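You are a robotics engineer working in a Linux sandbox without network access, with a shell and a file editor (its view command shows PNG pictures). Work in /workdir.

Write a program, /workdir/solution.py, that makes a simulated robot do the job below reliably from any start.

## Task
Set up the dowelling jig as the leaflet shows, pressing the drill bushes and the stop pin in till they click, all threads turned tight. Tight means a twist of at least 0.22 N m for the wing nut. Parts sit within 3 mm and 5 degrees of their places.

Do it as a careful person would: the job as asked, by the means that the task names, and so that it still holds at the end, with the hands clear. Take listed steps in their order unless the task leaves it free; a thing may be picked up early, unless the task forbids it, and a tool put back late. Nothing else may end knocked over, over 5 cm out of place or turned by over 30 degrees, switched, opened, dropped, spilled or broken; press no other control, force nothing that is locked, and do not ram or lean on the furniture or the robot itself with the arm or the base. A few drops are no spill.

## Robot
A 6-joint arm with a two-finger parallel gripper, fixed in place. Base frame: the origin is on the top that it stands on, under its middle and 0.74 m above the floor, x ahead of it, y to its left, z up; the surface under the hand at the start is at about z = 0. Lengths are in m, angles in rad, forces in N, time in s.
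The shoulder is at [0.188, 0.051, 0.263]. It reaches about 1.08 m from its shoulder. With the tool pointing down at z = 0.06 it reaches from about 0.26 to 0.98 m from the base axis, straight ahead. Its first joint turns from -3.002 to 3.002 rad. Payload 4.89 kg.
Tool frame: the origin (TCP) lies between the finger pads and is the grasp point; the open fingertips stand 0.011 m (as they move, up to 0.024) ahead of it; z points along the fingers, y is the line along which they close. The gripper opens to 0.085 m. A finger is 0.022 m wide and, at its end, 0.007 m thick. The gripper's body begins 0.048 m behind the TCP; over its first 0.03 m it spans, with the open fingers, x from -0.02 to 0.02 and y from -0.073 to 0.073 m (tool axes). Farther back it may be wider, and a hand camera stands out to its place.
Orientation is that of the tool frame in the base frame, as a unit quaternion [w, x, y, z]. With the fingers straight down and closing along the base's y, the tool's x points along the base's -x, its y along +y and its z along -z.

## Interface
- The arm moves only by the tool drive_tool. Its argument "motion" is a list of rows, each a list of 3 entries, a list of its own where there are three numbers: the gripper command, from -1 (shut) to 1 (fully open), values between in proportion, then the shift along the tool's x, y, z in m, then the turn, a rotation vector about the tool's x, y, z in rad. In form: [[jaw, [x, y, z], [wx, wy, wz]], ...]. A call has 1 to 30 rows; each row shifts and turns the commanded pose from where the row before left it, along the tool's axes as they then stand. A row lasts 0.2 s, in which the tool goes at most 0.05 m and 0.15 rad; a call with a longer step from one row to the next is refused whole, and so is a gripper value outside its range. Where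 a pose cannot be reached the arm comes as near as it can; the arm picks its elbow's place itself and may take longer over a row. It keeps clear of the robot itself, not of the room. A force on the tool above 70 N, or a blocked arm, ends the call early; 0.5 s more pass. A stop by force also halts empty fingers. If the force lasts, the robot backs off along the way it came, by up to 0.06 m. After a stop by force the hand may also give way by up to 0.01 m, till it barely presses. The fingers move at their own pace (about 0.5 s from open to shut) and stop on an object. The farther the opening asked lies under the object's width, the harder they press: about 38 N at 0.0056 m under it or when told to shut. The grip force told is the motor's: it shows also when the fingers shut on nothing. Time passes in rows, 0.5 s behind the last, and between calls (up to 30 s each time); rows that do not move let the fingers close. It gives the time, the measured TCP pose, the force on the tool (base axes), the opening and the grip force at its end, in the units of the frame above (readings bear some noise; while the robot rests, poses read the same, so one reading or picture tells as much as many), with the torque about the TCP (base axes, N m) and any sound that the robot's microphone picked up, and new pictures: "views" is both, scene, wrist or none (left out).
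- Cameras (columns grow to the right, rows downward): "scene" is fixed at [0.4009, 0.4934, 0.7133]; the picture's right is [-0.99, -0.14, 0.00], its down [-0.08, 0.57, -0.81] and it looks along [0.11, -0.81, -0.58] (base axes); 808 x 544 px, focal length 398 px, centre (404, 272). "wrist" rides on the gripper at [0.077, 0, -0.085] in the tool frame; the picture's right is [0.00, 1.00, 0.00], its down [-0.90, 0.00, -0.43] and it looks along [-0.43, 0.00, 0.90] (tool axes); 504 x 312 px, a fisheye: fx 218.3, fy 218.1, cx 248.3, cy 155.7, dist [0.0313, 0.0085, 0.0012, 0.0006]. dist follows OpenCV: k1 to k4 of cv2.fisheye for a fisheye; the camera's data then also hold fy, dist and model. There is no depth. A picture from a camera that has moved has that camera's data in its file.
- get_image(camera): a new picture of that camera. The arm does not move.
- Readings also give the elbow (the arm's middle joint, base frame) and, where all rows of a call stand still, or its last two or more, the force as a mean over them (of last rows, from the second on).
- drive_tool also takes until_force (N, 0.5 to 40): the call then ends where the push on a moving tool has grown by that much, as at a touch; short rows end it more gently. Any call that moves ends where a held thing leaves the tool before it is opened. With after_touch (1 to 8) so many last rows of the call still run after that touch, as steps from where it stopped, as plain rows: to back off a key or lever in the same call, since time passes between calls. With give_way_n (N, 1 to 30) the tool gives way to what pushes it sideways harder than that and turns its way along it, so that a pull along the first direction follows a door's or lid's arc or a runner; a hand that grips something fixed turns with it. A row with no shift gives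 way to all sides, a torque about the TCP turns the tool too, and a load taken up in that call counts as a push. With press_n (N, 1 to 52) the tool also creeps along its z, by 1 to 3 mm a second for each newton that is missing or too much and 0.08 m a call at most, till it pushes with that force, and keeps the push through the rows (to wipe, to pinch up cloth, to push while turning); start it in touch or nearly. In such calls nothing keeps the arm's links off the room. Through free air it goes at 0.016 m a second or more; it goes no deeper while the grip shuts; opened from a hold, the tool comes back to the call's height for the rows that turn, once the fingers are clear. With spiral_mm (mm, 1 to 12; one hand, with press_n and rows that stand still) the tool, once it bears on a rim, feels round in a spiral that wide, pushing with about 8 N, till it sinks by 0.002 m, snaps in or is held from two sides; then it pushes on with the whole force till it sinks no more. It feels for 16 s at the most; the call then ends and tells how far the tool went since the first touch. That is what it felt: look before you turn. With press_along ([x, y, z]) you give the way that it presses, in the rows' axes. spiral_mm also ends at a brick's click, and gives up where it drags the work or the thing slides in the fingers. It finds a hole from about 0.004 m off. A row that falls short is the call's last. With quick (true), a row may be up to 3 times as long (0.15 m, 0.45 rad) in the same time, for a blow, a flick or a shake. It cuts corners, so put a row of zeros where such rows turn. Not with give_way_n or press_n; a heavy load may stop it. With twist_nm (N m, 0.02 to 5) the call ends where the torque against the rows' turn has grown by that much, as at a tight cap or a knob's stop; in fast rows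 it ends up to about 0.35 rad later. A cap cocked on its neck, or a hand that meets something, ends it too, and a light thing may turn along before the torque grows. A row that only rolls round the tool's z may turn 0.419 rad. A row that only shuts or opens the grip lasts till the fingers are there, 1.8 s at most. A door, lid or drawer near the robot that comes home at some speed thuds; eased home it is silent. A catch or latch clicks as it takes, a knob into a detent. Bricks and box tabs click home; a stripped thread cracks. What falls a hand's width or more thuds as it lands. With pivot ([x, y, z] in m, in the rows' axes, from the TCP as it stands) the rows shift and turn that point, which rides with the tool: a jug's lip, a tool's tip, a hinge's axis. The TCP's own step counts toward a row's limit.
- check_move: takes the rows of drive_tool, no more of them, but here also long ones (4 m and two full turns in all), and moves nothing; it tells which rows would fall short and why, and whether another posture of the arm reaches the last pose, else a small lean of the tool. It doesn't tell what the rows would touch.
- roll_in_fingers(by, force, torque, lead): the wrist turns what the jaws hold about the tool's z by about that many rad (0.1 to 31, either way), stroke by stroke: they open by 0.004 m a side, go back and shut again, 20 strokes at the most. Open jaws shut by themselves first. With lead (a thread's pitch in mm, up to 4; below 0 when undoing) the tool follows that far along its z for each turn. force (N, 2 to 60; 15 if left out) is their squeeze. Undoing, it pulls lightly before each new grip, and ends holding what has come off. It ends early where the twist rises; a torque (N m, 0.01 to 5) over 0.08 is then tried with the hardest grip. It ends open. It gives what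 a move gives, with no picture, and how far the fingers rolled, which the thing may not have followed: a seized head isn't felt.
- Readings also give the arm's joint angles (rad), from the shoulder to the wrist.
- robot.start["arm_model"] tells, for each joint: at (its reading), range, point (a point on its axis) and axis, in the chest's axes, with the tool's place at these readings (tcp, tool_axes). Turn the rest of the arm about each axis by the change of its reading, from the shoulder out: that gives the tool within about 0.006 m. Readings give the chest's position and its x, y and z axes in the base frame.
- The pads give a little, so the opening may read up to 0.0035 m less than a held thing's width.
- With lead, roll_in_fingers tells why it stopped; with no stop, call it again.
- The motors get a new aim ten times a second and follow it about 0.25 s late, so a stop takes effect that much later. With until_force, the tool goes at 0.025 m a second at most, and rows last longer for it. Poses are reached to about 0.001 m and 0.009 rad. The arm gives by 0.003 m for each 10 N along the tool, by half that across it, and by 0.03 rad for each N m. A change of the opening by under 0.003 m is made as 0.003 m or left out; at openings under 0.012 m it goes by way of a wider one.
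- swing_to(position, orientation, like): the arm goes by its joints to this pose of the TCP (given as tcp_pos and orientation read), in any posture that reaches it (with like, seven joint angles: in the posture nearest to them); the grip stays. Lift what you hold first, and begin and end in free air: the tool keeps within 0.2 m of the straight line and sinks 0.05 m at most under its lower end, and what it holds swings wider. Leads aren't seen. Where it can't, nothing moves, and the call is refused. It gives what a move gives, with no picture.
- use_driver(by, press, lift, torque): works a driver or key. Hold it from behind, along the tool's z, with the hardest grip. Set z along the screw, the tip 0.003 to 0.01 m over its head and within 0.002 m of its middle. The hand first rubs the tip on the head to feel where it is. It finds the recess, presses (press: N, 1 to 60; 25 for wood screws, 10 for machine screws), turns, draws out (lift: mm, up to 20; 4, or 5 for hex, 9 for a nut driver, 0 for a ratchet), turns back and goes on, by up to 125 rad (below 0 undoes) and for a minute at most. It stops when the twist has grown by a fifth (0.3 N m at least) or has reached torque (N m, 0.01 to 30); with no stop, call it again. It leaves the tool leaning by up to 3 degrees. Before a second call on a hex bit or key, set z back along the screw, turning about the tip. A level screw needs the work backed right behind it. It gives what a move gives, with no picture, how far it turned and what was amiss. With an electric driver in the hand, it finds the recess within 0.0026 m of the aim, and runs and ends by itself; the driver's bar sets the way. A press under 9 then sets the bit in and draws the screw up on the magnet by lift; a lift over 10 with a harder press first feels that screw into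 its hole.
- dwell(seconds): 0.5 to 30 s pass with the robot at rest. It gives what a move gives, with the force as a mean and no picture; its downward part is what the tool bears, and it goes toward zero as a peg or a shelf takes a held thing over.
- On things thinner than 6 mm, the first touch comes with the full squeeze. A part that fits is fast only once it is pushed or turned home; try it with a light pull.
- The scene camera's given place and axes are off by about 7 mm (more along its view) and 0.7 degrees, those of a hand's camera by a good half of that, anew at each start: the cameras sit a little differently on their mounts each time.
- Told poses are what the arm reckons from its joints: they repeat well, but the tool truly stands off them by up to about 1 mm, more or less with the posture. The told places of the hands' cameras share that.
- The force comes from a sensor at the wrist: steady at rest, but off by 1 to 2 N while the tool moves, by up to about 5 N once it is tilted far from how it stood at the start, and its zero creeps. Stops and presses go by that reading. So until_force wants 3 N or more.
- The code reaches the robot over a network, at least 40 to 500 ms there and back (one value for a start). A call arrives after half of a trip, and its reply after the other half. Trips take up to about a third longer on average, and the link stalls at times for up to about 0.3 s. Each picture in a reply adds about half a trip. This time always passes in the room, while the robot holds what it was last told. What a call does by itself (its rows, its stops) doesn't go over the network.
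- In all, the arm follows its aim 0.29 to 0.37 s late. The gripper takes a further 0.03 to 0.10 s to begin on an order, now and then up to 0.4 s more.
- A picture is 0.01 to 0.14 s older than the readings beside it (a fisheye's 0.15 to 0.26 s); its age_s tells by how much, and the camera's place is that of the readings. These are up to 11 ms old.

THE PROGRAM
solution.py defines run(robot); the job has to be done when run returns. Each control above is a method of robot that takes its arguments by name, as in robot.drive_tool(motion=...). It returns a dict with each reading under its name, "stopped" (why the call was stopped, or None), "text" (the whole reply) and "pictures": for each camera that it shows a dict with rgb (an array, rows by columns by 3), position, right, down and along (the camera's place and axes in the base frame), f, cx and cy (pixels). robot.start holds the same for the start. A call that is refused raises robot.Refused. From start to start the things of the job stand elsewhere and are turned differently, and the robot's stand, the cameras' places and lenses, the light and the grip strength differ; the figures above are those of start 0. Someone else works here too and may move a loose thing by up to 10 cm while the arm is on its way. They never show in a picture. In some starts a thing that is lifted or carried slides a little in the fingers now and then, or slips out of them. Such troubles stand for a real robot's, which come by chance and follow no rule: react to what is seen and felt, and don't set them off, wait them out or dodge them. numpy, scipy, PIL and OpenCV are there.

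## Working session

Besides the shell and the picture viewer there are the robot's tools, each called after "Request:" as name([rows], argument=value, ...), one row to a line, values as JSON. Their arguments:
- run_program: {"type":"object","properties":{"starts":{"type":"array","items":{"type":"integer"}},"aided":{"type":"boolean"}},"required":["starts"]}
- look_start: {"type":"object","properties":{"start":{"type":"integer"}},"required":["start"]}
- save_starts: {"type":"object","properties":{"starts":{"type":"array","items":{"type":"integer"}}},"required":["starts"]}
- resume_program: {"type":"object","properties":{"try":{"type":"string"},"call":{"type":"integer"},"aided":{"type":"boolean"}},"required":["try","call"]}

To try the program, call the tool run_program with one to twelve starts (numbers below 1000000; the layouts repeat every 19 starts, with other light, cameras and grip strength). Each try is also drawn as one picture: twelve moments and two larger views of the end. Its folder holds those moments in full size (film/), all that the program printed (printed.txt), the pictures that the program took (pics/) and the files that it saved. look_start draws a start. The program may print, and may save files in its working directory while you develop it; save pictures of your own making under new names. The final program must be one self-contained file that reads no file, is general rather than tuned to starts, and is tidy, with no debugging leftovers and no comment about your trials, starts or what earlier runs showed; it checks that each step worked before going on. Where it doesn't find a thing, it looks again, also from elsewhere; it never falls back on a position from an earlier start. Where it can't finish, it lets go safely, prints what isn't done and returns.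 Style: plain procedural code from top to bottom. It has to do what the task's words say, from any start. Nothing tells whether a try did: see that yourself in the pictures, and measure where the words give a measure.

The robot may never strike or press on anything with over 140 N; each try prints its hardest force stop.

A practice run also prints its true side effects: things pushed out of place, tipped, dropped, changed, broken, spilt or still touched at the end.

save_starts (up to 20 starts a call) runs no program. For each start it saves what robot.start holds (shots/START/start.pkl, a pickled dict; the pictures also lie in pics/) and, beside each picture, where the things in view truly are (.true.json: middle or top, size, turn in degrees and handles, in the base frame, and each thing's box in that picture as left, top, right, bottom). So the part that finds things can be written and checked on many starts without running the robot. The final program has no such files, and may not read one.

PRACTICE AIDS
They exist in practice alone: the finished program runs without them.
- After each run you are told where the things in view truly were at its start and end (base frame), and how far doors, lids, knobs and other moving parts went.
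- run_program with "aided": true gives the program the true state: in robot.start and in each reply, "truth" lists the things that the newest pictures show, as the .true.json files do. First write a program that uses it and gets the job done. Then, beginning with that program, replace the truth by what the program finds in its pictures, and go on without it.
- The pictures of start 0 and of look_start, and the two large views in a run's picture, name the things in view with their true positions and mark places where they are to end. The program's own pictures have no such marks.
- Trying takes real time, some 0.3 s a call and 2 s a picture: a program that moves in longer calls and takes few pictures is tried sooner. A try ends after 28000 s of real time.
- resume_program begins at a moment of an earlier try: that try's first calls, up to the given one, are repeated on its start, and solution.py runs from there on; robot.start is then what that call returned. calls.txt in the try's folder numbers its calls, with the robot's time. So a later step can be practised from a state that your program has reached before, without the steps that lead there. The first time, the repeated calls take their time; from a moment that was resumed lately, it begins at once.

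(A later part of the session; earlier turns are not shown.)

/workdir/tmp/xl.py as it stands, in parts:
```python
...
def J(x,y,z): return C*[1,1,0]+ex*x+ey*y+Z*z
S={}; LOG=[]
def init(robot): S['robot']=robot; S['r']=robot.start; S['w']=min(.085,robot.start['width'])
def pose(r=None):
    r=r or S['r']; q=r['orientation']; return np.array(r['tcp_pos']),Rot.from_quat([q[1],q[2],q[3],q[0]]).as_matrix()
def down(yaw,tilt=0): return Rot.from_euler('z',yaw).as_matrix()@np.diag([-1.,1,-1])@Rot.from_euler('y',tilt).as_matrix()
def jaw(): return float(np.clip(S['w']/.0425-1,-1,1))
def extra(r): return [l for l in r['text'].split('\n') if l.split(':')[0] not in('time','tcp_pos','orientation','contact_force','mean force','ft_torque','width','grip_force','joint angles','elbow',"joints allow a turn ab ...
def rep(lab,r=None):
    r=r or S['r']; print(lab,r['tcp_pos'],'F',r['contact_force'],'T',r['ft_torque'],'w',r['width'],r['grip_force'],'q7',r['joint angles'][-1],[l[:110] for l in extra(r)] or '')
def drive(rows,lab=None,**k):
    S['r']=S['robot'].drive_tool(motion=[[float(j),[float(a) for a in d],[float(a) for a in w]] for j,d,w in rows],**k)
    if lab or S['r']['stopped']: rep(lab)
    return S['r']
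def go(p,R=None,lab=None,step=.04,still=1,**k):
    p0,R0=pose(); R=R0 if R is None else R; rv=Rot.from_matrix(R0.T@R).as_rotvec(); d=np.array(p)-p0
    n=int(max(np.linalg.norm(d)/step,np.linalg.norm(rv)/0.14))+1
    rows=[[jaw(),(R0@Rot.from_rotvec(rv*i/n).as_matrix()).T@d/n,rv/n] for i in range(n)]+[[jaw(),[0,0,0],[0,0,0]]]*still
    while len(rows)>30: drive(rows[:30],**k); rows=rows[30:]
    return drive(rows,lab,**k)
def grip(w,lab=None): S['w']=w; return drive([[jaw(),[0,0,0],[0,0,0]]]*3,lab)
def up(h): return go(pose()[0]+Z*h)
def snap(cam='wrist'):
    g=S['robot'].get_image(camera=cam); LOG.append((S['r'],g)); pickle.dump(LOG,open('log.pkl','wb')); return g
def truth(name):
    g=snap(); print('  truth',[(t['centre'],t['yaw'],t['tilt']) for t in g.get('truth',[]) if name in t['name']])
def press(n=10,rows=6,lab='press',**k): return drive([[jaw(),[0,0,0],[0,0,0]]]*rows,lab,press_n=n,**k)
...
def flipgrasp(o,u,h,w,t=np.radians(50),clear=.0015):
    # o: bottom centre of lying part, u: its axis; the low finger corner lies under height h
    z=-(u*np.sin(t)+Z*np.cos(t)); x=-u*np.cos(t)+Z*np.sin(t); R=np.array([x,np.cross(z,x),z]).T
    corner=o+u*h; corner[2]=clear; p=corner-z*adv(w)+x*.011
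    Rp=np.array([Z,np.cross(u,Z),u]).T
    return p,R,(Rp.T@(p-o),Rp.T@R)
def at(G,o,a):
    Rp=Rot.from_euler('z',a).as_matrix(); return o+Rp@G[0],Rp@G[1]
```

Request:
resume_program(try="runs/004_start0", call=88, aided=true)

```text
start 0: the program ran to its end; ended at 216 s after 28 calls; force stops 0; side effects: none; picture: runs/005_start0/film.png
truly, at the start (base frame, m): jig riser middle [0.739, -0.314, 0.012], turned 135.0 degrees; jig riser middle [0.807, -0.18, 0.012], turned 9.0 degrees; guide bar middle [0.656, 0.046, 0.011], turned -57.0 degrees; red drill bush middle [0.497, -0.006, 0.012], turned 10.0 degrees; yellow drill bush middle [0.427, 0.005, 0.013], turned -18.0 degrees; blue drill bush middle [0.361, -0.118, 0.016], turned 166.0 degrees; stop pin middle [0.474, -0.283, 0.009], turned -37.0 degrees; wing nut middle [0.877, -0.036, 0.009], turned 55.0 degrees; wing nut middle [0.781, -0.12, 0.009], turned -139.0 degrees; jig leaflet middle [0.476, -0.444, 0.133], turned -177.0 degrees
truly, at the end (base frame, m): jig riser middle [0.44, -0.201, 0.03], turned 135.0 degrees; jig riser middle [0.66, -0.202, 0.03], turned 12.0 degrees; guide bar middle [0.549, -0.201, 0.053], turned -180.0 degrees; red drill bush middle [0.497, -0.006, 0.012], turned 10.0 degrees; yellow drill bush middle [0.427, 0.005, 0.013], turned -18.0 degrees; blue drill bush middle [0.361, -0.118, 0.016], turned 166.0 degrees; stop pin middle [0.474, -0.283, 0.009], turned -37.0 degrees; wing nut middle [0.877, -0.036, 0.009], turned 55.0 degrees; wing nut middle [0.727, -0.036, 0.011], turned -85.0 degrees; jig leaflet middle [0.476, -0.444, 0.133], turned -177.0 degrees
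pre [0.7703, -0.1073, 0.1843] F [-2.6, 1.6, 1.9] T [0.0, -0.1, 0.07] w 0.0603 0.2 q7 -2.656 
at [0.7698, -0.1073, 0.0238] F [-3.3, 0.0, 2.7] T [0.21, -0.11, 0.27] w 0.0603 0.1 q7 -2.653 
grip [0.7699, -0.1073, 0.024] F [-3.6, 0.4, 2.6] T [0.14, -0.16, 0.25] w 0.042 37.4 q7 -2.653 
  truth [([0.877, -0.036, 0.009], 55.0, 90), ([0.781, -0.12, 0.149], -139.0, 91)]
above [0.7515, -0.1193, 0.1631] F [-2.2, 0.8, 1.7] T [0.07, -0.09, 0.1] w 0.042 37.4 q7 -3.058 ['out of reach, approached as far as the arm can: row 4 (row 4: joint 6 at its end (1 is at the shoulder); short']
  truth [([0.877, -0.036, 0.009], 55.0, 90), ([0.762, -0.131, 0.146], -121.0, 82)]
  truth [([0.877, -0.036, 0.009], 55.0, 90), ([0.762, -0.131, 0.146], -121.0, 82)]
down [0.7247, -0.0206, 0.1034] F [-1.9, 0.5, 0.9] T [0.05, -0.22, 0.18] w 0.042 37.9 q7 -3.056 
  truth [([0.877, -0.036, 0.009], 55.0, 90), ([0.72, -0.032, 0.084], -91.0, 44)]
press [0.7227, -0.0186, 0.0334] F [-1.7, -0.7, 7.3] T [-0.1, -0.19, 0.14] w 0.042 37.8 q7 -3.026 ['out of reach, approached as far as the arm can: row 6 (row 6: joint 6 at its end (1 is at the shoulder); short', 'the tool went since the first touch: [-0.0028, 0.0004, 0.0]']
  truth [([0.877, -0.036, 0.009], 55.0, 90), ([0.718, -0.03, 0.014], -92.0, 44)]
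  truth [([0.877, -0.036, 0.009], 55.0, 90), ([0.727, -0.036, 0.011], -85.0, 0)]
  truth [([0.877, -0.036, 0.009], 55.0, 90), ([0.727, -0.036, 0.011], -85.0, 0)]
  truth [([0.877, -0.036, 0.009], 55.0, 90), ([0.727, -0.036, 0.011], -85.0, 0)]
```

```bash
cd /workdir; cat >> tmp/xl.py <<'E'
R0=np.array([[-1.,0,0],[0,0,1],[0,1,0]])
def ik(p,R):
    W=p-.242*R[:,2]-[.06,0,.263]; rho=np.hypot(W[0],W[1]); q1=np.arctan2(W[1],W[0])-np.arcsin(.134/rho)
    M=Rot.from_euler('z',-q1).as_matrix()@R@R0.T
    q5=np.arccos(M[1,1]); a=np.arctan2(-M[0,1],-M[2,1]); q6=np.arctan2(-M[1,0],M[1,2])
    r=np.sqrt(rho**2-.134**2)-.1*np.cos(a); z=W[2]+.1*np.sin(a)
    q3=np.arccos((r*r+z*z-.425**2-.392**2)/(2*.425*.392)); q2=np.arctan2(r,z)-np.arctan2(.392*np.sin(q3),.425+.392*np.cos(q3))
    return np.array([q1,q2,q3,q2+q3-a,q5,q6])
def fkR(q): return (Rot.from_euler('ZY',[q[0],q[1]+q[2]-q[3]])*Rot.from_euler('XY',[-q[4],q[5]])).as_matrix()@R0
def travel(p,R,lab=None):
    p0,Ra=pose(); qa,qb=ik(p0,Ra),ik(np.array(p),R); n=int(max(np.linalg.norm(p-p0)/.04,np.abs(qb-qa).sum()/.14))+1
    rows=[]; Rp=Ra
    for i in range(1,n+1):
        Rn=fkR(qa+(qb-qa)*i/n); rows.append([jaw(),Rp.T@(p-p0)/n,Rot.from_matrix(Rp.T@Rn).as_rotvec()]); Rp=Rn
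    while rows: drive(rows[:30]); rows=rows[30:]
    swing(p,R,lab)
def swing(p,R,lab=None):
    q=Rot.from_matrix(R).as_quat(); t=S['r']['time']
    S['r']=S['robot'].swing_to(position=[float(a) for a in p],orientation=[float(q[i]) for i in (3,0,1,2)],like=S['r']['joint angles'])
    print('  swing err',pose()[0]-p,Rot.from_matrix(R.T@pose()[1]).as_rotvec(),round(S['r']['time']-t,1),extra(S['r']))
E
python3 -c "
exec(open('tmp/xl.py').read())
p,R=pose({'tcp_pos':[0.3893, -0.1442, 0.1064],'orientation':[0.201, 0.0, 0.98, 0.0]}); q=ik(p,R); print(q, abs(fkR(q)-R).max())"
cat > solution.py <<'E'
exec(open('/workdir/tmp/xl.py').read())
def run(robot):
    init(robot); grip(.06)
    a=np.radians(-139); u=np.array([np.sin(a),-np.cos(a),0]); o=np.array([.781,-.12,.009])-u*.011
    p,R,G=flipgrasp(o,u,.0185,.042)
    travel(p+Z*.16,R,'pre'); go(p+Z*.04,R); snap(); go(p,R,'at',step=.01); snap('scene'); grip(0,'grip'); up(.14); truth('nut')
    p,R=at(G,J(-.11,.0245,.078),np.radians(90))
    travel(p+Z*.05,R,'above'); truth('nut'); go(p+Z*.006,R); truth('nut'); snap('scene')
    go(p-Z*.01,R,'down',step=.001,still=0,until_force=4); truth('nut')
    press(8,spiral_mm=3,press_along=list(map(float,pose()[1].T@-Z))); truth('nut')
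    grip(.06); truth('nut'); go(pose()[0]-pose()[1][:,2]*.05); truth('nut')
    travel(J(-.11,.0245,.16),down(np.radians(90))); truth('nut')
E
```

```text
[-1.0614  0.0893  2.7832  3.0783  1.22   -1.0248] 3.3306690738754696e-16
```

Request:
resume_program(try="runs/004_start0", call=88, aided=true)

```text
start 0: the program ran to its end; ended at 190 s after 30 calls; force stops 0; side effects: none; picture: runs/006_start0/film.png
truly, at the start (base frame, m): jig riser middle [0.739, -0.314, 0.012], turned 135.0 degrees; jig riser middle [0.807, -0.18, 0.012], turned 9.0 degrees; guide bar middle [0.656, 0.046, 0.011], turned -57.0 degrees; red drill bush middle [0.497, -0.006, 0.012], turned 10.0 degrees; yellow drill bush middle [0.427, 0.005, 0.013], turned -18.0 degrees; blue drill bush middle [0.361, -0.118, 0.016], turned 166.0 degrees; stop pin middle [0.474, -0.283, 0.009], turned -37.0 degrees; wing nut middle [0.877, -0.036, 0.009], turned 55.0 degrees; wing nut middle [0.781, -0.12, 0.009], turned -139.0 degrees; jig leaflet middle [0.476, -0.444, 0.133], turned -177.0 degrees
truly, at the end (base frame, m): jig riser middle [0.44, -0.201, 0.03], turned 135.0 degrees; jig riser middle [0.66, -0.202, 0.03], turned 12.0 degrees; guide bar middle [0.549, -0.201, 0.053], turned -180.0 degrees; red drill bush middle [0.497, -0.006, 0.012], turned 10.0 degrees; yellow drill bush middle [0.427, 0.005, 0.013], turned -18.0 degrees; blue drill bush middle [0.361, -0.118, 0.016], turned 166.0 degrees; stop pin middle [0.474, -0.283, 0.009], turned -37.0 degrees; wing nut middle [0.877, -0.036, 0.009], turned 55.0 degrees; wing nut middle [0.66, -0.202, 0.082], turned -2.0 degrees; jig leaflet middle [0.476, -0.444, 0.133], turned -177.0 degrees
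  swing err [ 0.0002 -0.0002 -0.0002] [-0.0018  0.0008 -0.0048] 1.0 []
at [0.77, -0.1062, 0.0242] F [-3.0, 1.3, 2.4] T [0.06, -0.1, 0.14] w 0.0603 0.1 q7 -2.649 
grip [0.7699, -0.1062, 0.0241] F [-3.0, 1.5, 2.5] T [0.06, -0.11, 0.14] w 0.042 37.8 q7 -2.649 
  truth [([0.877, -0.036, 0.009], 55.0, 90), ([0.781, -0.119, 0.149], -139.0, 90)]
  swing err [-0.0006 -0.0002  0.0003] [-0.0058 -0.0004  0.0006] 0.9 []
  truth [([0.877, -0.036, 0.009], 55.0, 90), ([0.659, -0.203, 0.138], -1.0, 1)]
  truth [([0.877, -0.036, 0.009], 55.0, 90), ([0.659, -0.202, 0.093], -1.0, 0)]
down [0.6598, -0.187, 0.1011] F [-1.7, 1.4, 0.0] T [0.01, -0.25, 0.25] w 0.042 38.2 q7 1.222 ['stopped in row 14: the force on the tool changed by as much as was asked; the commanded pose now lies on the r']
  truth [([0.877, -0.036, 0.009], 55.0, 90), ([0.66, -0.202, 0.082], -1.0, 0)]
press [0.66, -0.1869, 0.1007] F [-1.8, 1.0, 1.4] T [0.03, -0.16, 0.18] w 0.042 37.7 q7 1.243 ['the tool went since the first touch: [0.0002, 0.0001, -0.0004]', 'stopped in row 6: it sank and bears again, or is held from two sides; the commanded pose is now the measured o']
  truth [([0.877, -0.036, 0.009], 55.0, 90), ([0.66, -0.202, 0.082], -2.0, 0)]
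  truth [([0.877, -0.036, 0.009], 55.0, 90), ([0.66, -0.202, 0.082], -2.0, 0)]
  truth [([0.877, -0.036, 0.009], 55.0, 90), ([0.66, -0.202, 0.082], -2.0, 0)]
  swing err [-0.0005 -0.0003 -0.0002] [ 0.0014 -0.0014 -0.    ] 0.9 []
  truth [([0.877, -0.036, 0.009], 55.0, 90), ([0.66, -0.202, 0.082], -2.0, 0)]
```

```bash
cd /workdir; cat > solution.py <<'E'
exec(open('/workdir/tmp/xl.py').read())
def run(robot):
    init(robot); grip(.052)
    p=J(-.11,.0245,.099); p[:2]=[.6597,-.2027]
    go(p+Z*.02,down(np.radians(88))); go(p)
    rep('at'); lead=.00125/(2*np.pi)
    for k in range(16):
        q7=S['r']['joint angles'][-1]
        if q7>-.2: drive([[jaw(),[0,0,0],[0,0,-np.pi/8]]]*8)
        grip(0,'grip')
        r=drive([[jaw(),[0,0,lead*np.pi/16],[0,0,np.pi/16]]]*16,'turn',twist_nm=.12)
        if k%4==0 or r['stopped']: truth('nut')
        if r['stopped']: break
        grip(.052)
    for k in range(14):
        r=drive([[jaw(),[0,0,0],[0,0,.03]]]+[[jaw(),[0,0,0],[0,0,0]]]*2,'tight')
        if r['ft_torque'][2]>.6: break
    truth('nut'); grip(.052,'open'); truth('nut'); up(.08)
    a=np.radians(-18); u=-np.array([np.cos(a),np.sin(a),0]); o=np.array([.427,.005,.013])-u*.016
    a=np.radians(10); u=-np.array([np.cos(a),np.sin(a),0]); o=np.array([.497,-.006,.012])-u*.016
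    grip(.04)
    p,R,G=flipgrasp(o,u,.028,.024,t=np.radians(45))
    travel(p+Z*.14,R,'pre'); go(p+Z*.04,R); snap(); go(p,R,'at',step=.01); snap('scene'); grip(0,'grip'); up(.14); truth('red')
    p,R=at(G,J(-.048,.0245,.064),np.radians(90))
    travel(p+Z*.05,R,'above'); truth('red'); go(p+Z*.006,R); truth('red'); snap('scene')
    go(p-Z*.02,R,'down',step=.001,still=0,until_force=4); truth('red')
    press(8,spiral_mm=3,press_along=list(map(float,pose()[1].T@-Z))); truth('red')
    grip(.04); truth('red'); go(pose()[0]-pose()[1][:,2]*.05); truth('red')
    travel(J(-.048,.0245,.14),down(np.radians(90))); grip(0); truth('red')
    go(J(-.048,.0245,.09),lab='touch',step=.002,still=0,until_force=4)
    for k in range(16):
        r=drive([[jaw(),[0,0,.001],[0,0,0]]]+[[jaw(),[0,0,0],[0,0,0]]]*1,'push')
        if r['contact_force'][2]>50: break
    up(.04); truth('red')
E
```

```text
(no output)
```

Request:
resume_program(try="runs/006_start0", call=118, aided=true)

```text
start 0: the program crashed; ended at 341 s after 75 calls; force stops 0; side effects: none; picture: runs/007_start0/film.png
truly, at the start (base frame, m): jig riser middle [0.739, -0.314, 0.012], turned 135.0 degrees; jig riser middle [0.807, -0.18, 0.012], turned 9.0 degrees; guide bar middle [0.656, 0.046, 0.011], turned -57.0 degrees; red drill bush middle [0.497, -0.006, 0.012], turned 10.0 degrees; yellow drill bush middle [0.427, 0.005, 0.013], turned -18.0 degrees; blue drill bush middle [0.361, -0.118, 0.016], turned 166.0 degrees; stop pin middle [0.474, -0.283, 0.009], turned -37.0 degrees; wing nut middle [0.877, -0.036, 0.009], turned 55.0 degrees; wing nut middle [0.781, -0.12, 0.009], turned -139.0 degrees; jig leaflet middle [0.476, -0.444, 0.133], turned -177.0 degrees
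truly, at the end (base frame, m): jig riser middle [0.66, -0.202, 0.03], turned 12.0 degrees; guide bar middle [0.549, -0.201, 0.053], turned 180.0 degrees; red drill bush middle [0.497, -0.006, 0.012], turned 10.0 degrees; yellow drill bush middle [0.427, 0.005, 0.013], turned -18.0 degrees; blue drill bush middle [0.361, -0.118, 0.016], turned 166.0 degrees; stop pin middle [0.474, -0.283, 0.009], turned -37.0 degrees; wing nut middle [0.877, -0.036, 0.009], turned 55.0 degrees; wing nut middle [0.66, -0.202, 0.075], turned 1.0 degrees; jig leaflet middle [0.476, -0.444, 0.133], turned -177.0 degrees
 torque grew by the amount asked; the commanded pose is now the measured one']
  truth [([0.877, -0.036, 0.009], 55.0, 90), ([0.66, -0.202, 0.075], 15.0, 0)]
tight [0.6597, -0.2022, 0.0985] F [-1.0, -3.5, 0.5] T [-0.01, -0.47, 0.15] w 0.042 37.3 q7 0.798 
tight [0.6596, -0.202, 0.0985] F [-0.3, -3.1, 0.1] T [-0.03, -0.18, 0.1] w 0.042 37.0 q7 0.829 
tight [0.6596, -0.202, 0.0985] F [1.7, -0.8, 1.0] T [-0.04, 0.01, 0.29] w 0.042 37.7 q7 0.853 
tight [0.6596, -0.202, 0.0984] F [-0.5, 0.3, 0.9] T [0.0, -0.35, 0.2] w 0.042 38.4 q7 0.888 
tight [0.6596, -0.2019, 0.0984] F [0.7, 0.1, 1.4] T [-0.08, 0.33, 0.16] w 0.042 37.8 q7 0.915 
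tight [0.6596, -0.2019, 0.0984] F [-1.1, 0.3, 2.8] T [0.06, 0.22, 0.16] w 0.042 37.8 q7 0.944 
tight [0.6596, -0.2018, 0.0983] F [-0.3, 0.0, 1.6] T [0.05, 0.38, 0.13] w 0.042 37.2 q7 0.972 
tight [0.6597, -0.2018, 0.0983] F [-1.0, -0.2, 1.7] T [0.13, -0.15, 0.3] w 0.042 37.2 q7 1.002 
tight [0.6597, -0.2017, 0.0982] F [-1.2, 0.3, 1.6] T [0.11, 0.03, 0.28] w 0.042 38.2 q7 1.028 
tight [0.6595, -0.2017, 0.0982] F [1.1, 0.4, 0.3] T [-0.04, 0.22, 0.4] w 0.042 37.4 q7 1.063 
tight [0.6595, -0.2016, 0.0982] F [1.0, -0.4, 0.4] T [0.0, 0.12, 0.44] w 0.042 37.7 q7 1.089 
tight [0.6595, -0.2015, 0.0982] F [-0.8, 0.7, 0.9] T [-0.05, -0.15, 0.27] w 0.042 36.6 q7 1.122 
tight [0.6596, -0.2014, 0.0981] F [-0.8, 0.3, 1.5] T [0.06, 0.0, 0.22] w 0.042 36.7 q7 1.154 
tight [0.6596, -0.2014, 0.0981] F [0.1, 1.2, 1.3] T [-0.2, -0.27, 0.19] w 0.042 36.9 q7 1.185 
  truth [([0.877, -0.036, 0.009], 55.0, 90), ([0.66, -0.202, 0.075], 1.0, 0)]
open [0.6596, -0.2013, 0.098] F [-0.2, 0.8, 1.3] T [-0.09, -0.04, 0.0] w 0.0525 0.1 q7 1.197 
  truth [([0.877, -0.036, 0.009], 55.0, 90), ([0.66, -0.202, 0.075], 1.0, 0)]
Traceback (most recent call last):
  File "solution.py", line 23, in run
    travel(p+Z*.14,R,'pre'); go(p+Z*.04,R); snap(); go(p,R,'at',step=.01); snap('scene'); grip(0,'grip'); up(.14); truth('red')
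    ~~~~~~^^^^^^^^^^^^^^^^^
  File "<string>", line 56, in travel
  File "<string>", line 59, in swing
Refused: it found no way there; nothing moved
```

```bash
cd /workdir; cut -c1-170 runs/007_start0/printed.txt | grep -v tight | head -36; cat > tmp/v2.py <<'E'
import pickle,numpy as np,cv2,sys
o=[]
for r,g in pickle.load(open('runs/006_start0/log.pkl','rb')):
    for k,p in g['pictures'].items():
        im=p['rgb'][:,:,::-1]
        if k=='scene': im=cv2.resize(im[230:386,200:452],(504,312),interpolation=cv2.INTER_CUBIC)
        o.append(im)
o=[o[i] for i in (0,1,2,3,4,5,6,8,10)]
cv2.imwrite('tmp/a.png',np.vstack([np.hstack(o[3*k:3*k+3]) for k in range(3)]))
E
python3 tmp/v2.py
```

```text
at [0.6597, -0.2028, 0.0987] F [-0.7, 0.6, 0.9] T [-0.08, -0.08, 0.01] w 0.0516 0.1 q7 -2.075 
grip [0.6594, -0.2028, 0.0989] F [-0.9, 0.2, 1.2] T [-0.04, -0.11, 0.01] w 0.042 38.1 q7 -2.075 
turn [0.6595, -0.2022, 0.0985] F [-0.1, 4.3, 0.6] T [-0.06, 0.03, 0.06] w 0.042 37.9 q7 1.07 
  truth [([0.877, -0.036, 0.009], 55.0, 90), ([0.66, -0.202, 0.082], 178.0, 0)]
grip [0.6597, -0.2034, 0.099] F [-0.1, 0.8, 1.5] T [-0.1, 0.02, 0.02] w 0.042 37.9 q7 -2.075 
turn [0.6598, -0.2014, 0.0985] F [-0.9, 4.9, 1.8] T [0.19, -0.01, 0.07] w 0.042 37.9 q7 1.07 
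grip [0.6596, -0.2032, 0.099] F [-0.2, 0.8, 1.4] T [-0.08, -0.04, 0.02] w 0.042 37.8 q7 -2.075 
turn [0.6596, -0.2015, 0.0985] F [-0.6, 5.0, 0.2] T [0.12, -0.12, 0.04] w 0.042 37.9 q7 1.066 
grip [0.6595, -0.2033, 0.099] F [0.6, 0.3, 0.2] T [-0.03, 0.06, 0.03] w 0.042 37.9 q7 -2.079 
turn [0.6596, -0.2014, 0.0983] F [-0.7, 5.4, 0.7] T [0.09, -0.04, 0.05] w 0.042 37.5 q7 1.073 
grip [0.6596, -0.2032, 0.0992] F [-0.7, 0.6, 0.7] T [-0.07, -0.07, 0.02] w 0.042 37.3 q7 -2.077 
turn [0.6597, -0.2015, 0.0985] F [-1.2, 4.3, 0.7] T [-0.05, -0.16, 0.04] w 0.042 37.6 q7 1.068 
  truth [([0.877, -0.036, 0.009], 55.0, 90), ([0.66, -0.202, 0.079], 177.0, 0)]
grip [0.6594, -0.203, 0.0993] F [-0.4, 0.0, 0.5] T [0.02, -0.06, 0.01] w 0.042 37.3 q7 -2.075 
turn [0.6595, -0.2017, 0.0984] F [-0.5, 3.9, 0.8] T [0.02, -0.03, 0.05] w 0.042 37.6 q7 1.072 
grip [0.6595, -0.2028, 0.0989] F [-0.5, 0.2, 1.4] T [-0.02, -0.04, 0.0] w 0.042 37.7 q7 -2.075 
turn [0.6595, -0.2021, 0.0985] F [-1.1, 2.5, 1.0] T [0.04, -0.07, 0.03] w 0.042 37.6 q7 1.072 
grip [0.6595, -0.2029, 0.0989] F [0.2, 1.3, 0.7] T [-0.17, 0.03, -0.01] w 0.042 37.8 q7 -2.079 
turn [0.6595, -0.2018, 0.0986] F [-1.3, 3.2, 1.1] T [-0.03, -0.1, 0.01] w 0.042 37.9 q7 1.07 
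grip [0.6593, -0.2027, 0.0989] F [0.1, 0.9, 1.5] T [-0.13, 0.02, 0.02] w 0.042 37.5 q7 -2.077 
turn [0.6597, -0.2019, 0.0983] F [-0.7, 3.3, 0.7] T [-0.06, -0.05, 0.03] w 0.042 37.8 q7 1.073 
  truth [([0.877, -0.036, 0.009], 55.0, 90), ([0.66, -0.202, 0.077], 177.0, 0)]
grip [0.6596, -0.2027, 0.0989] F [-0.3, 1.0, 0.4] T [-0.13, -0.04, 0.02] w 0.042 38.0 q7 -2.077 
turn [0.6597, -0.2019, 0.0984] F [-0.9, 3.7, 0.9] T [-0.1, -0.12, 0.04] w 0.042 38.5 q7 1.072 
grip [0.6595, -0.2025, 0.099] F [-0.3, 1.0, 0.2] T [-0.15, -0.03, 0.01] w 0.042 37.5 q7 -2.075 
turn [0.6597, -0.202, 0.0983] F [-0.7, 3.0, 0.6] T [-0.02, -0.06, 0.05] w 0.042 37.5 q7 1.072 
grip [0.6596, -0.2029, 0.099] F [0.4, 0.2, 1.0] T [-0.01, 0.06, 0.01] w 0.042 37.4 q7 -2.077 
turn [0.6597, -0.2022, 0.0985] F [-0.6, -0.1, 1.8] T [-0.16, 0.15, -0.15] w 0.042 38.4 q7 0.777 ['stopped in row 16: the torque grew by the amount asked; the commanded po
  truth [([0.877, -0.036, 0.009], 55.0, 90), ([0.66, -0.202, 0.075], 15.0, 0)]
  truth [([0.877, -0.036, 0.009], 55.0, 90), ([0.66, -0.202, 0.075], 1.0, 0)]
open [0.6596, -0.2013, 0.098] F [-0.2, 0.8, 1.3] T [-0.09, -0.04, 0.0] w 0.0525 0.1 q7 1.197 
  truth [([0.877, -0.036, 0.009], 55.0, 90), ([0.66, -0.202, 0.075], 1.0, 0)]
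Traceback (most recent call last):
```

View /workdir/tmp/a.png

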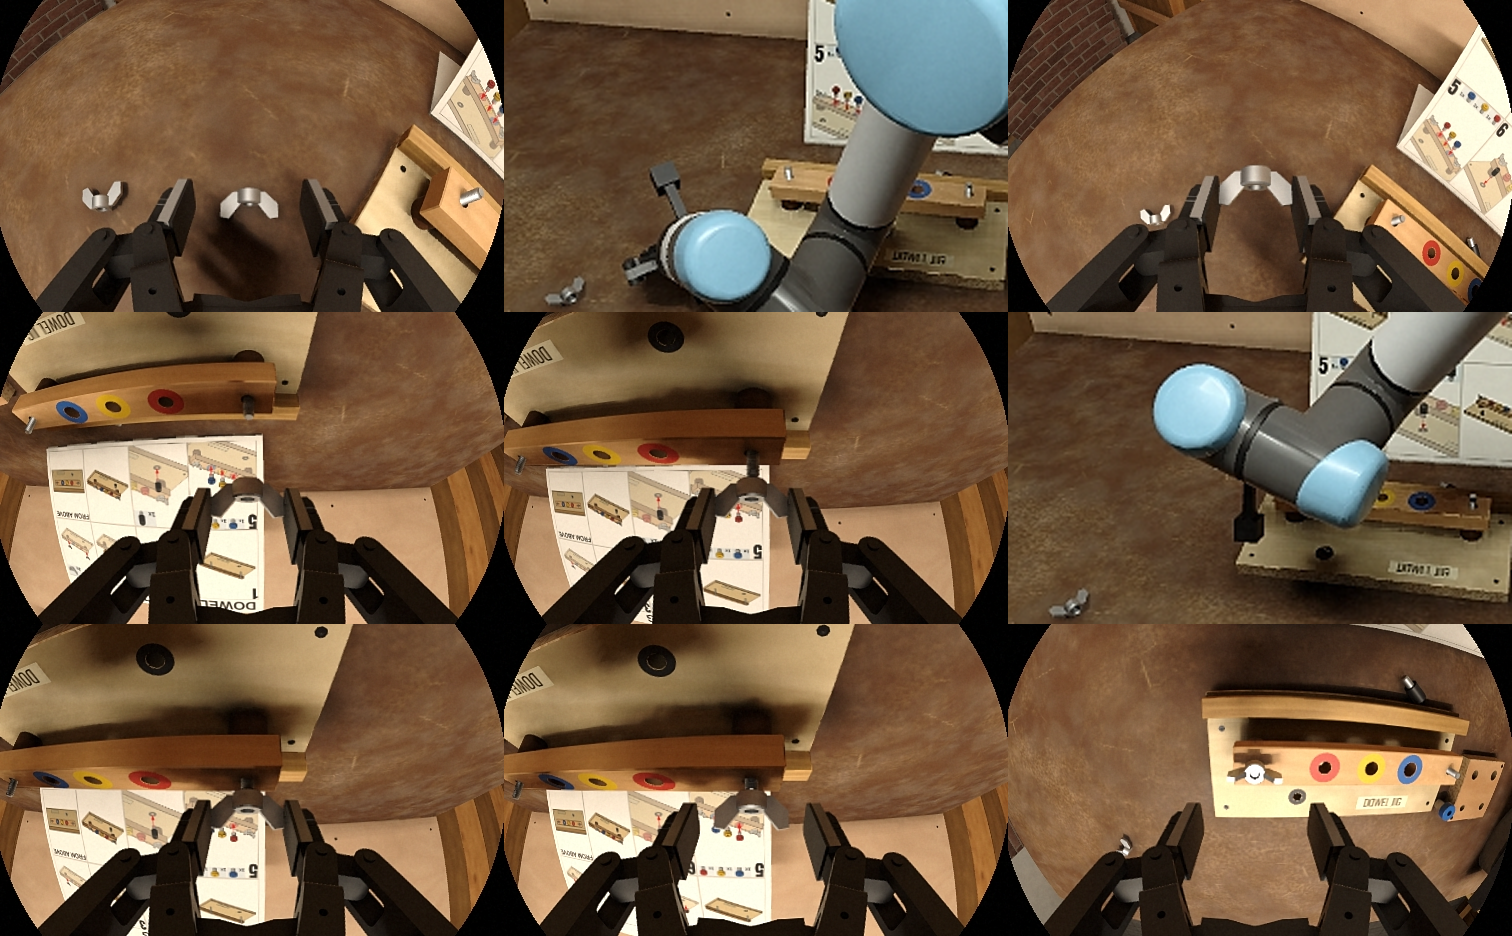

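```bash
cd /workdir; sed -n '168,200p' runs/007_start0/calls.txt | tr '\n' ';'; cat > solution.py <<'E'
exec(open('/workdir/tmp/xl.py').read())
def run(robot):
    init(robot); grip(.052); truth('nut'); up(.03)
    p=J(-.11,.0245,.064+.004+.0237); p[:2]=[.6596,-.2022]
    grip(.024); go(p+Z*.03,down(np.radians(15+15))); go(p,step=.005,until_force=5,lab='in')
    drive([[jaw(),[0,0,0],[0,0,.1]]]*6,'turn',twist_nm=.08)
    for k in range(45):
        r=drive([[jaw(),[0,0,0],[0,0,.04]]]+[[jaw(),[0,0,0],[0,0,0]]]*2); T=[robot.drive_tool(motion=[[jaw(),[0,0,0],[0,0,0]]])['ft_torque'][2] for i in range(2)]
        g=robot.get_image(camera='wrist') if k%3==0 else {'truth':[]}
        print(r['joint angles'][-1],r['ft_torque'][2],T,r['contact_force'],r['width'],extra(r),[t['yaw'] for t in g['truth'] if 'nut' in t['name'] and t['tilt']<10])
        if r['ft_torque'][2]>1.3: break
    snap()
E
```

```text
168 303.6 s drive_tool;169 305.2 s drive_tool;170 309.0 s drive_tool;171 309.1 s get_image;172 310.6 s drive_tool;173 311.9 s drive_tool;174 313.3 s drive_tool;175 314.6 s drive_tool;176 315.9 s drive_tool;177 317.2 s drive_tool;178 318.6 s drive_tool;179 319.9 s drive_tool;180 321.2 s drive_tool;181 322.6 s drive_tool;182 323.9 s drive_tool;183 325.3 s drive_tool;184 326.6 s drive_tool;185 327.9 s drive_tool;186 328.1 s get_image;187 329.7 s drive_tool;188 329.9 s get_image;189 331.3 s drive_tool;190 332.8 s drive_tool;191 339.6 s drive_tool;192 341.1 s drive_tool;
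```

Request:
resume_program(try="runs/007_start0", call=171, aided=true)

```text
start 0: the program ran to its end; ended at 459 s after 138 calls; force stops 0; side effects: jig nut1 is still touched; picture: runs/008_start0/film.png
truly, at the start (base frame, m): jig riser middle [0.739, -0.314, 0.012], turned 135.0 degrees; jig riser middle [0.807, -0.18, 0.012], turned 9.0 degrees; guide bar middle [0.656, 0.046, 0.011], turned -57.0 degrees; red drill bush middle [0.497, -0.006, 0.012], turned 10.0 degrees; yellow drill bush middle [0.427, 0.005, 0.013], turned -18.0 degrees; blue drill bush middle [0.361, -0.118, 0.016], turned 166.0 degrees; stop pin middle [0.474, -0.283, 0.009], turned -37.0 degrees; wing nut middle [0.877, -0.036, 0.009], turned 55.0 degrees; wing nut middle [0.781, -0.12, 0.009], turned -139.0 degrees; jig leaflet middle [0.476, -0.444, 0.133], turned -177.0 degrees
truly, at the end (base frame, m): jig riser middle [0.44, -0.201, 0.03], turned 135.0 degrees; jig riser middle [0.66, -0.202, 0.03], turned 12.0 degrees; guide bar middle [0.549, -0.201, 0.053], turned 180.0 degrees; red drill bush middle [0.497, -0.006, 0.012], turned 10.0 degrees; yellow drill bush middle [0.427, 0.005, 0.013], turned -18.0 degrees; blue drill bush middle [0.361, -0.118, 0.016], turned 166.0 degrees; stop pin middle [0.474, -0.283, 0.009], turned -37.0 degrees; wing nut middle [0.877, -0.036, 0.009], turned 55.0 degrees; wing nut middle [0.66, -0.202, 0.075], turned -40.0 degrees; jig leaflet middle [0.476, -0.444, 0.133], turned -177.0 degrees

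0.134 0.08 [0.07, 0.07] [0.0, 0.5, 1.6] 0.0249 [] []
0.178 0.02 [0.02, 0.02] [-0.5, 0.5, 1.5] 0.024 [] [-6.0]
0.216 0.02 [0.02, 0.01] [0.4, 0.3, 1.8] 0.024 [] []
0.253 0.01 [0.02, 0.02] [-0.2, 0.7, 0.8] 0.024 [] []
0.293 0.08 [0.08, 0.08] [0.1, 0.3, 1.4] 0.0249 [] [-6.0]
0.335 0.19 [0.0, -0.01] [-0.4, 1.1, 0.5] 0.0216 [] []
0.375 0.02 [0.02, 0.02] [0.2, -0.2, 0.2] 0.0243 [] []
0.412 0.06 [0.06, 0.06] [0.2, 0.4, 1.2] 0.0252 [] [-12.0]
0.442 0.55 [0.07, 0.07] [0.5, 0.5, 2.5] 0.0255 [] []
0.487 0.04 [0.04, 0.03] [-0.5, 1.3, 0.9] 0.0243 [] []
0.524 0.0 [0.1, 0.09] [-0.4, 0.6, 0.5] 0.0276 [] [-19.0]
0.569 0.14 [0.13, 0.13] [-1.0, 1.0, 0.4] 0.0249 [] []
0.592 1.14 [0.13, 0.88] [-2.7, 0.6, 1.2] 0.0249 [] []
None [0.6594, -0.2025, 0.0922] F [-0.5, 0.2, 0.2] T [-0.08, -0.02, 0.52] w 0.0261 15.7 q7 0.618 ['stopped in row 2: the held thing left the tool; the commanded pose is now the measured one']
0.618 0.52 [0.2, 0.13] [-0.5, 0.2, 0.2] 0.0261 ['stopped in row 2: the held thing left the tool; the commanded pose is now the measured one'] [-23.0]
0.632 0.57 [0.63, 0.51] [-0.6, -0.3, 0.8] 0.0255 [] []
None [0.659, -0.2022, 0.0925] F [-0.6, 0.9, 0.5] T [-0.12, -0.04, 0.5] w 0.0255 15.0 q7 0.674 ['stopped in row 3: the held thing left the tool; the commanded pose is now the measured one']
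0.674 0.5 [0.5, 0.14] [-0.6, 0.9, 0.5] 0.0255 ['stopped in row 3: the held thing left the tool; the commanded pose is now the measured one'] []
0.681 0.58 [0.32, 0.11] [-0.2, -0.3, 0.2] 0.0255 [] [-27.0]
None [0.6588, -0.2018, 0.0933] F [-0.9, 0.0, 2.0] T [-0.04, -0.06, 0.6] w 0.0267 17.8 q7 0.714 ['stopped in row 3: the held thing left the tool; the commanded pose is now the measured one']
0.714 0.6 [0.57, 0.59] [-0.9, 0.0, 2.0] 0.0267 ['stopped in row 3: the held thing left the tool; the commanded pose is now the measured one'] []
None [0.6588, -0.2018, 0.0939] F [0.3, 0.3, 1.8] T [-0.08, 0.09, 0.64] w 0.0267 17.7 q7 0.737 ['stopped in row 3: the held thing left the tool; the commanded pose is now the measured one']
0.737 0.64 [0.63, 0.62] [0.3, 0.3, 1.8] 0.0267 ['stopped in row 3: the held thing left the tool; the commanded pose is now the measured one'] []
0.744 1.11 [0.91, 0.79] [1.4, -0.1, 1.5] 0.0261 [] [-30.0]
0.784 1.17 [0.95, 0.83] [0.8, 0.4, 1.5] 0.0264 [] []
0.819 1.21 [0.99, 0.85] [0.6, -0.6, 1.1] 0.0264 [] []
0.859 1.22 [0.97, 0.85] [-1.9, 0.4, 0.5] 0.0267 [] [-36.0]
0.897 1.3 [1.05, 0.92] [0.3, -0.7, 0.7] 0.0267 [] []
0.935 1.32 [1.06, 0.9] [0.8, -0.5, 0.4] 0.0273 [] []
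```

```bash
cd /workdir; cut -c1-150 runs/008_start0/printed.txt | head -20
```

```text
  truth [([0.877, -0.036, 0.009], 55.0, 90), ([0.66, -0.202, 0.075], 16.0, 0)]
in [0.6597, -0.2027, 0.0916] F [-0.1, -0.4, 1.3] T [0.06, 0.01, 0.03] w 0.0237 0.0 q7 -1.058 
turn [0.6597, -0.2027, 0.0915] F [0.4, 0.9, 1.1] T [-0.12, 0.05, 0.0] w 0.024 0.1 q7 -0.463 
-0.426 0.04 [0.04, 0.03] [0.2, 0.4, 0.9] 0.024 [] [16.0]
-0.38 0.02 [0.02, 0.02] [0.0, -0.7, 0.8] 0.024 [] []
-0.346 0.0 [0.0, 0.0] [-0.3, 0.3, 0.8] 0.024 [] []
-0.304 0.02 [0.01, 0.01] [-0.9, 1.0, 0.8] 0.024 [] [16.0]
-0.264 0.02 [0.01, 0.01] [-0.6, 0.4, 0.9] 0.024 [] []
-0.223 0.01 [0.01, 0.01] [-0.1, 0.3, 1.3] 0.024 [] []
-0.185 0.01 [0.01, 0.02] [-0.3, 0.5, 1.5] 0.024 [] [16.0]
-0.145 0.02 [0.03, 0.02] [0.3, 0.7, 1.4] 0.024 [] []
-0.105 0.03 [0.03, 0.03] [0.0, 1.0, 0.0] 0.024 [] []
-0.068 0.12 [0.12, 0.11] [0.3, 0.5, 0.2] 0.0249 [] [15.0]
-0.028 0.2 [0.17, 0.17] [0.4, 0.7, 0.6] 0.0252 [] []
0.014 0.23 [0.21, 0.2] [0.0, 0.5, 1.5] 0.0255 [] []
0.061 -0.01 [0.0, 0.0] [0.6, 1.0, 0.6] 0.024 [] [5.0]
0.099 0.02 [0.02, 0.01] [0.6, 0.0, 0.9] 0.0243 [] []
0.134 0.08 [0.07, 0.07] [0.0, 0.5, 1.6] 0.0249 [] []
0.178 0.02 [0.02, 0.02] [-0.5, 0.5, 1.5] 0.024 [] [-6.0]
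0.216 0.02 [0.02, 0.01] [0.4, 0.3, 1.8] 0.024 [] []
```

```bash
cd /workdir; cat > solution.py <<'E'
exec(open('/workdir/tmp/xl.py').read())
def run(robot):
    init(robot); grip(.038)
    travel(np.array([.361,-.118,.16]),down(0)); go([.361,-.118,.043],lab='at'); grip(0,'grip'); up(.1); truth('blue')
    p=J(.048,.0238,.064+.043)+[.0005,0,0]
    travel(p+Z*.03,down(np.radians(90))); go(p+Z*.005); truth('blue'); go(p-Z*.03,lab='down',step=.002,still=0,until_force=4); truth('blue')
    press(8,spiral_mm=3); truth('blue')
    for n in (14,20,28,36,44,52):
        r=press(n,5,'press%d'%n)
        if 'click' in r['text']: break
    truth('blue'); grip(.04); up(.08)
    travel(np.array([.497,-.006,.16]),down(np.radians(10))); u=-np.array([np.cos(.1745),np.sin(.1745),0])
    go(np.array([.497,-.006,.026])+u*.010); grip(0,'grip'); up(.03); travel(np.array([.6,-.0,.056]),down(np.radians(-90))); go([.6,0,.02],step=.002,until_force=3,still=0,lab='lay'); grip(.04); up(.12); truth('red')
    u=np.array([0,1.,0]); o=np.array([.6,0,.012])-u*.026
    p,R,G=flipgrasp(o,u,.028,.024,t=np.radians(45))
    travel(p+Z*.14,R,'pre'); go(p+Z*.04,R); snap(); go(p,R,'at',step=.01); snap('scene'); grip(0,'grip'); up(.14); truth('red')
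    p,R=at(G,J(-.048,.0238,.064)+[.002,0,0],np.radians(90))
    travel(p+Z*.05,R,'above'); truth('red'); go(p+Z*.006,R); truth('red'); snap('scene')
    go(p-Z*.02,R,'down',step=.001,still=0,until_force=4); truth('red')
    press(8,spiral_mm=3,press_along=list(map(float,pose()[1].T@-Z))); truth('red')
    grip(.04); truth('red'); go(pose()[0]-pose()[1][:,2]*.05); truth('red')
    travel(J(-.048,.0245,.14),down(np.radians(90))); grip(0); truth('red')
    go(J(-.048,.0245,.09),lab='touch',step=.002,still=0,until_force=4)
    for k in range(16):
        r=drive([[jaw(),[0,0,.001],[0,0,0]]]+[[jaw(),[0,0,0],[0,0,0]]]*1,'push')
        if r['contact_force'][2]>50 or 'click' in r['text']: break
    up(.04); truth('red')
E
```

```text
(no output)
```

Request:
resume_program(try="runs/007_start0", call=189, aided=true)

```text
start 0: the program ran to its end; ended at 469 s after 82 calls; force stops 0; side effects: none; picture: runs/009_start0/film.png
truly, at the start (base frame, m): jig riser middle [0.739, -0.314, 0.012], turned 135.0 degrees; jig riser middle [0.807, -0.18, 0.012], turned 9.0 degrees; guide bar middle [0.656, 0.046, 0.011], turned -57.0 degrees; red drill bush middle [0.497, -0.006, 0.012], turned 10.0 degrees; yellow drill bush middle [0.427, 0.005, 0.013], turned -18.0 degrees; blue drill bush middle [0.361, -0.118, 0.016], turned 166.0 degrees; stop pin middle [0.474, -0.283, 0.009], turned -37.0 degrees; wing nut middle [0.877, -0.036, 0.009], turned 55.0 degrees; wing nut middle [0.781, -0.12, 0.009], turned -139.0 degrees; jig leaflet middle [0.476, -0.444, 0.133], turned -177.0 degrees
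truly, at the end (base frame, m): jig riser middle [0.44, -0.202, 0.03], turned 135.0 degrees; jig riser middle [0.66, -0.202, 0.03], turned 12.0 degrees; guide bar middle [0.549, -0.202, 0.053], turned -180.0 degrees; red drill bush middle [0.597, -0.201, 0.06], turned 105.0 degrees; yellow drill bush middle [0.427, 0.005, 0.013], turned -18.0 degrees; blue drill bush middle [0.501, -0.202, 0.06], turned -104.0 degrees; stop pin middle [0.474, -0.283, 0.009], turned -37.0 degrees; wing nut middle [0.877, -0.036, 0.009], turned 55.0 degrees; wing nut middle [0.66, -0.202, 0.075], turned 2.0 degrees; jig leaflet middle [0.476, -0.444, 0.133], turned -177.0 degrees
.3, 2.0] T [0.04, -0.24, 0.3] w 0.0237 37.7 q7 1.18 ['stopped in row 10: the force on the tool changed by as much as was asked; the commanded pose now lies on the r']
  truth [([0.599, -0.203, 0.08], 102.0, 1)]
press [0.5964, -0.1872, 0.0883] F [-2.7, 0.9, 2.0] T [0.03, -0.25, 0.31] w 0.0231 37.8 q7 1.232 ['the tool went since the first touch: [-0.0021, 0.0013, -0.0121]', 'stopped in row 6: it sank and bears again, or is held from two sides; the commanded pose is now the measured o']
  truth [([0.597, -0.202, 0.068], 100.0, 1)]
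  truth [([0.597, -0.201, 0.062], 105.0, 0)]
  truth [([0.597, -0.201, 0.062], 105.0, 0)]
  swing err [0.0003 0.     0.0003] [-0.0014  0.0042  0.0028] 0.9 []
  truth [([0.597, -0.201, 0.062], 105.0, 0)]
touch [0.5968, -0.2021, 0.1011] F [-0.1, 0.3, 2.3] T [-0.03, 0.0, 0.01] w 0.0 27.9 q7 -2.162 ['stopped in row 23: the force on the tool changed by as much as was asked; the commanded pose now lies on the r']
push [0.5969, -0.2022, 0.101] F [-0.3, 0.6, 4.2] T [-0.04, -0.01, 0.01] w 0.0 28.2 q7 -2.162 
push [0.5971, -0.2023, 0.101] F [-0.8, 0.6, 6.6] T [0.0, 0.01, 0.02] w 0.0 27.9 q7 -2.162 
push [0.5972, -0.2024, 0.1009] F [-1.6, 1.2, 9.1] T [-0.01, 0.07, 0.02] w 0.0 28.3 q7 -2.162 
push [0.5972, -0.2025, 0.1009] F [-2.5, 1.5, 11.9] T [0.02, 0.07, 0.02] w 0.0 27.6 q7 -2.162 
push [0.5972, -0.2026, 0.1009] F [-3.2, 2.0, 14.3] T [0.04, 0.09, 0.02] w 0.0 27.8 q7 -2.162 
push [0.5973, -0.2026, 0.1008] F [-4.0, 2.4, 16.7] T [0.07, 0.1, 0.02] w 0.0 28.1 q7 -2.162 
push [0.5973, -0.2026, 0.1008] F [-4.6, 3.1, 19.3] T [0.03, 0.12, 0.02] w 0.0 28.2 q7 -2.162 
push [0.5971, -0.2028, 0.1007] F [-4.9, 3.2, 21.6] T [0.07, 0.19, 0.02] w 0.0 28.0 q7 -2.162 
push [0.5969, -0.2026, 0.0998] F [-5.3, 3.2, 21.6] T [0.11, 0.13, 0.03] w 0.0 27.5 q7 -2.164 ['heard: snap']
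push [0.5969, -0.2026, 0.0998] F [-5.9, 3.3, 24.1] T [0.17, 0.18, 0.03] w 0.0 28.5 q7 -2.164 
push [0.5969, -0.2026, 0.0998] F [-6.4, 3.6, 26.7] T [0.17, 0.2, 0.04] w 0.0 28.0 q7 -2.164 
push [0.5969, -0.2026, 0.0998] F [-7.0, 4.0, 29.0] T [0.19, 0.22, 0.05] w 0.0 27.9 q7 -2.164 
push [0.5969, -0.2026, 0.0998] F [-8.0, 4.5, 31.3] T [0.19, 0.2, 0.04] w 0.0 28.4 q7 -2.164 
push [0.5969, -0.2026, 0.0998] F [-8.4, 4.7, 34.0] T [0.22, 0.23, 0.05] w 0.0 27.9 q7 -2.164 
push [0.5969, -0.2027, 0.0998] F [-9.1, 5.1, 36.3] T [0.2, 0.25, 0.02] w 0.0 27.1 q7 -2.166 
push [0.597, -0.2027, 0.0998] F [-9.8, 5.5, 38.9] T [0.21, 0.26, 0.02] w 0.0 28.0 q7 -2.166 
  truth [([0.597, -0.201, 0.06], 105.0, 0)]
```

```bash
cd /workdir; cut -c1-230 runs/009_start0/printed.txt | head -28
```

```text
  swing err [-0.0005 -0.0001 -0.0006] [ 0.     0.004 -0.002] 1.0 []
at [0.3619, -0.1175, 0.0439] F [-0.2, -0.3, 1.1] T [0.04, -0.04, 0.02] w 0.0384 0.1 q7 -0.798 
grip [0.3619, -0.1174, 0.0439] F [-0.5, 1.5, 5.1] T [0.01, 0.0, 0.01] w 0.0273 37.8 q7 -0.798 
  truth [([0.361, -0.118, 0.116], 166.0, 0)]
  swing err [-0.0005 -0.0004  0.0003] [-0.0028 -0.0028  0.0028] 0.9 []
  truth [([0.502, -0.202, 0.084], -105.0, 0)]
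down [0.5014, -0.2012, 0.1069] F [-0.7, 0.5, 0.5] T [-0.01, -0.06, 0.01] w 0.0273 37.8 q7 -2.276 ['stopped in row 5: the force on the tool changed by as much as was asked; the commanded pose now lies on the ro']
  truth [([0.502, -0.202, 0.079], -105.0, 0)]
press [0.5005, -0.2001, 0.088] F [-0.3, 0.4, 1.5] T [0.01, 0.0, 0.04] w 0.0273 37.4 q7 -2.274 ['the tool went since the first touch: [-0.0011, 0.0011, -0.0189]', 'heard: snap', 'stopped in row 6: it sank and bears again, or is hel
  truth [([0.501, -0.201, 0.06], -105.0, 0)]
press14 [0.5005, -0.2002, 0.088] F [-3.4, 2.2, 14.7] T [0.1, 0.05, 0.03] w 0.0273 37.9 q7 -2.274 
press20 [0.5006, -0.2002, 0.088] F [-4.5, 3.3, 20.3] T [0.1, 0.08, 0.04] w 0.0273 37.5 q7 -2.274 
press28 [0.5005, -0.2004, 0.0875] F [-5.7, 4.4, 26.2] T [0.09, 0.1, 0.04] w 0.0273 37.8 q7 -2.276 
press36 [0.5005, -0.2004, 0.0875] F [-8.1, 6.0, 36.7] T [0.15, 0.17, 0.08] w 0.0273 37.8 q7 -2.276 
press44 [0.5005, -0.2005, 0.0875] F [-9.8, 7.3, 45.0] T [0.18, 0.2, 0.1] w 0.0273 38.0 q7 -2.278 
press52 [0.5005, -0.2006, 0.0875] F [-11.4, 8.7, 53.2] T [0.21, 0.24, 0.09] w 0.0273 37.9 q7 -2.278 
  truth [([0.501, -0.202, 0.06], -105.0, 0)]
  swing err [-0.0003 -0.0001  0.0003] [0.0038 0.0023 0.0003] 0.9 []
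grip [0.4876, -0.0067, 0.0254] F [-0.6, 0.4, 1.5] T [-0.04, -0.06, 0.01] w 0.0237 37.7 q7 -0.508 
  swing err [ 0.0003 -0.0002 -0.0002] [-0.      0.0028 -0.0057] 0.9 []
lay [0.6004, -0.0001, 0.0255] F [0.4, 0.2, 0.7] T [-0.03, 0.04, 0.03] w 0.0237 37.8 q7 1.314 ['stopped in row 17: the force on the tool changed by as much as was asked; the commanded pose now lies on the r']
  truth [([0.602, -0.009, 0.012], 0.0, 90)]
  swing err [0.0002 0.0004 0.0002] [0.0039 0.     0.0016] 0.9 []
at [0.5995, 0.0115, 0.0265] F [-2.3, 1.3, 0.7] T [-0.05, -0.2, 0.26] w 0.0405 0.1 q7 -1.445 
grip [0.5994, 0.0114, 0.0264] F [-2.3, 1.5, 1.3] T [-0.03, -0.18, 0.24] w 0.0237 37.8 q7 -1.445 
  truth [([0.599, -0.009, 0.152], -3.0, 89)]
  swing err [ 0.0003  0.0008 -0.0004] [-0.0026  0.0023  0.0011] 0.9 []
  truth [([0.6, -0.202, 0.13], 102.0, 1)]
```

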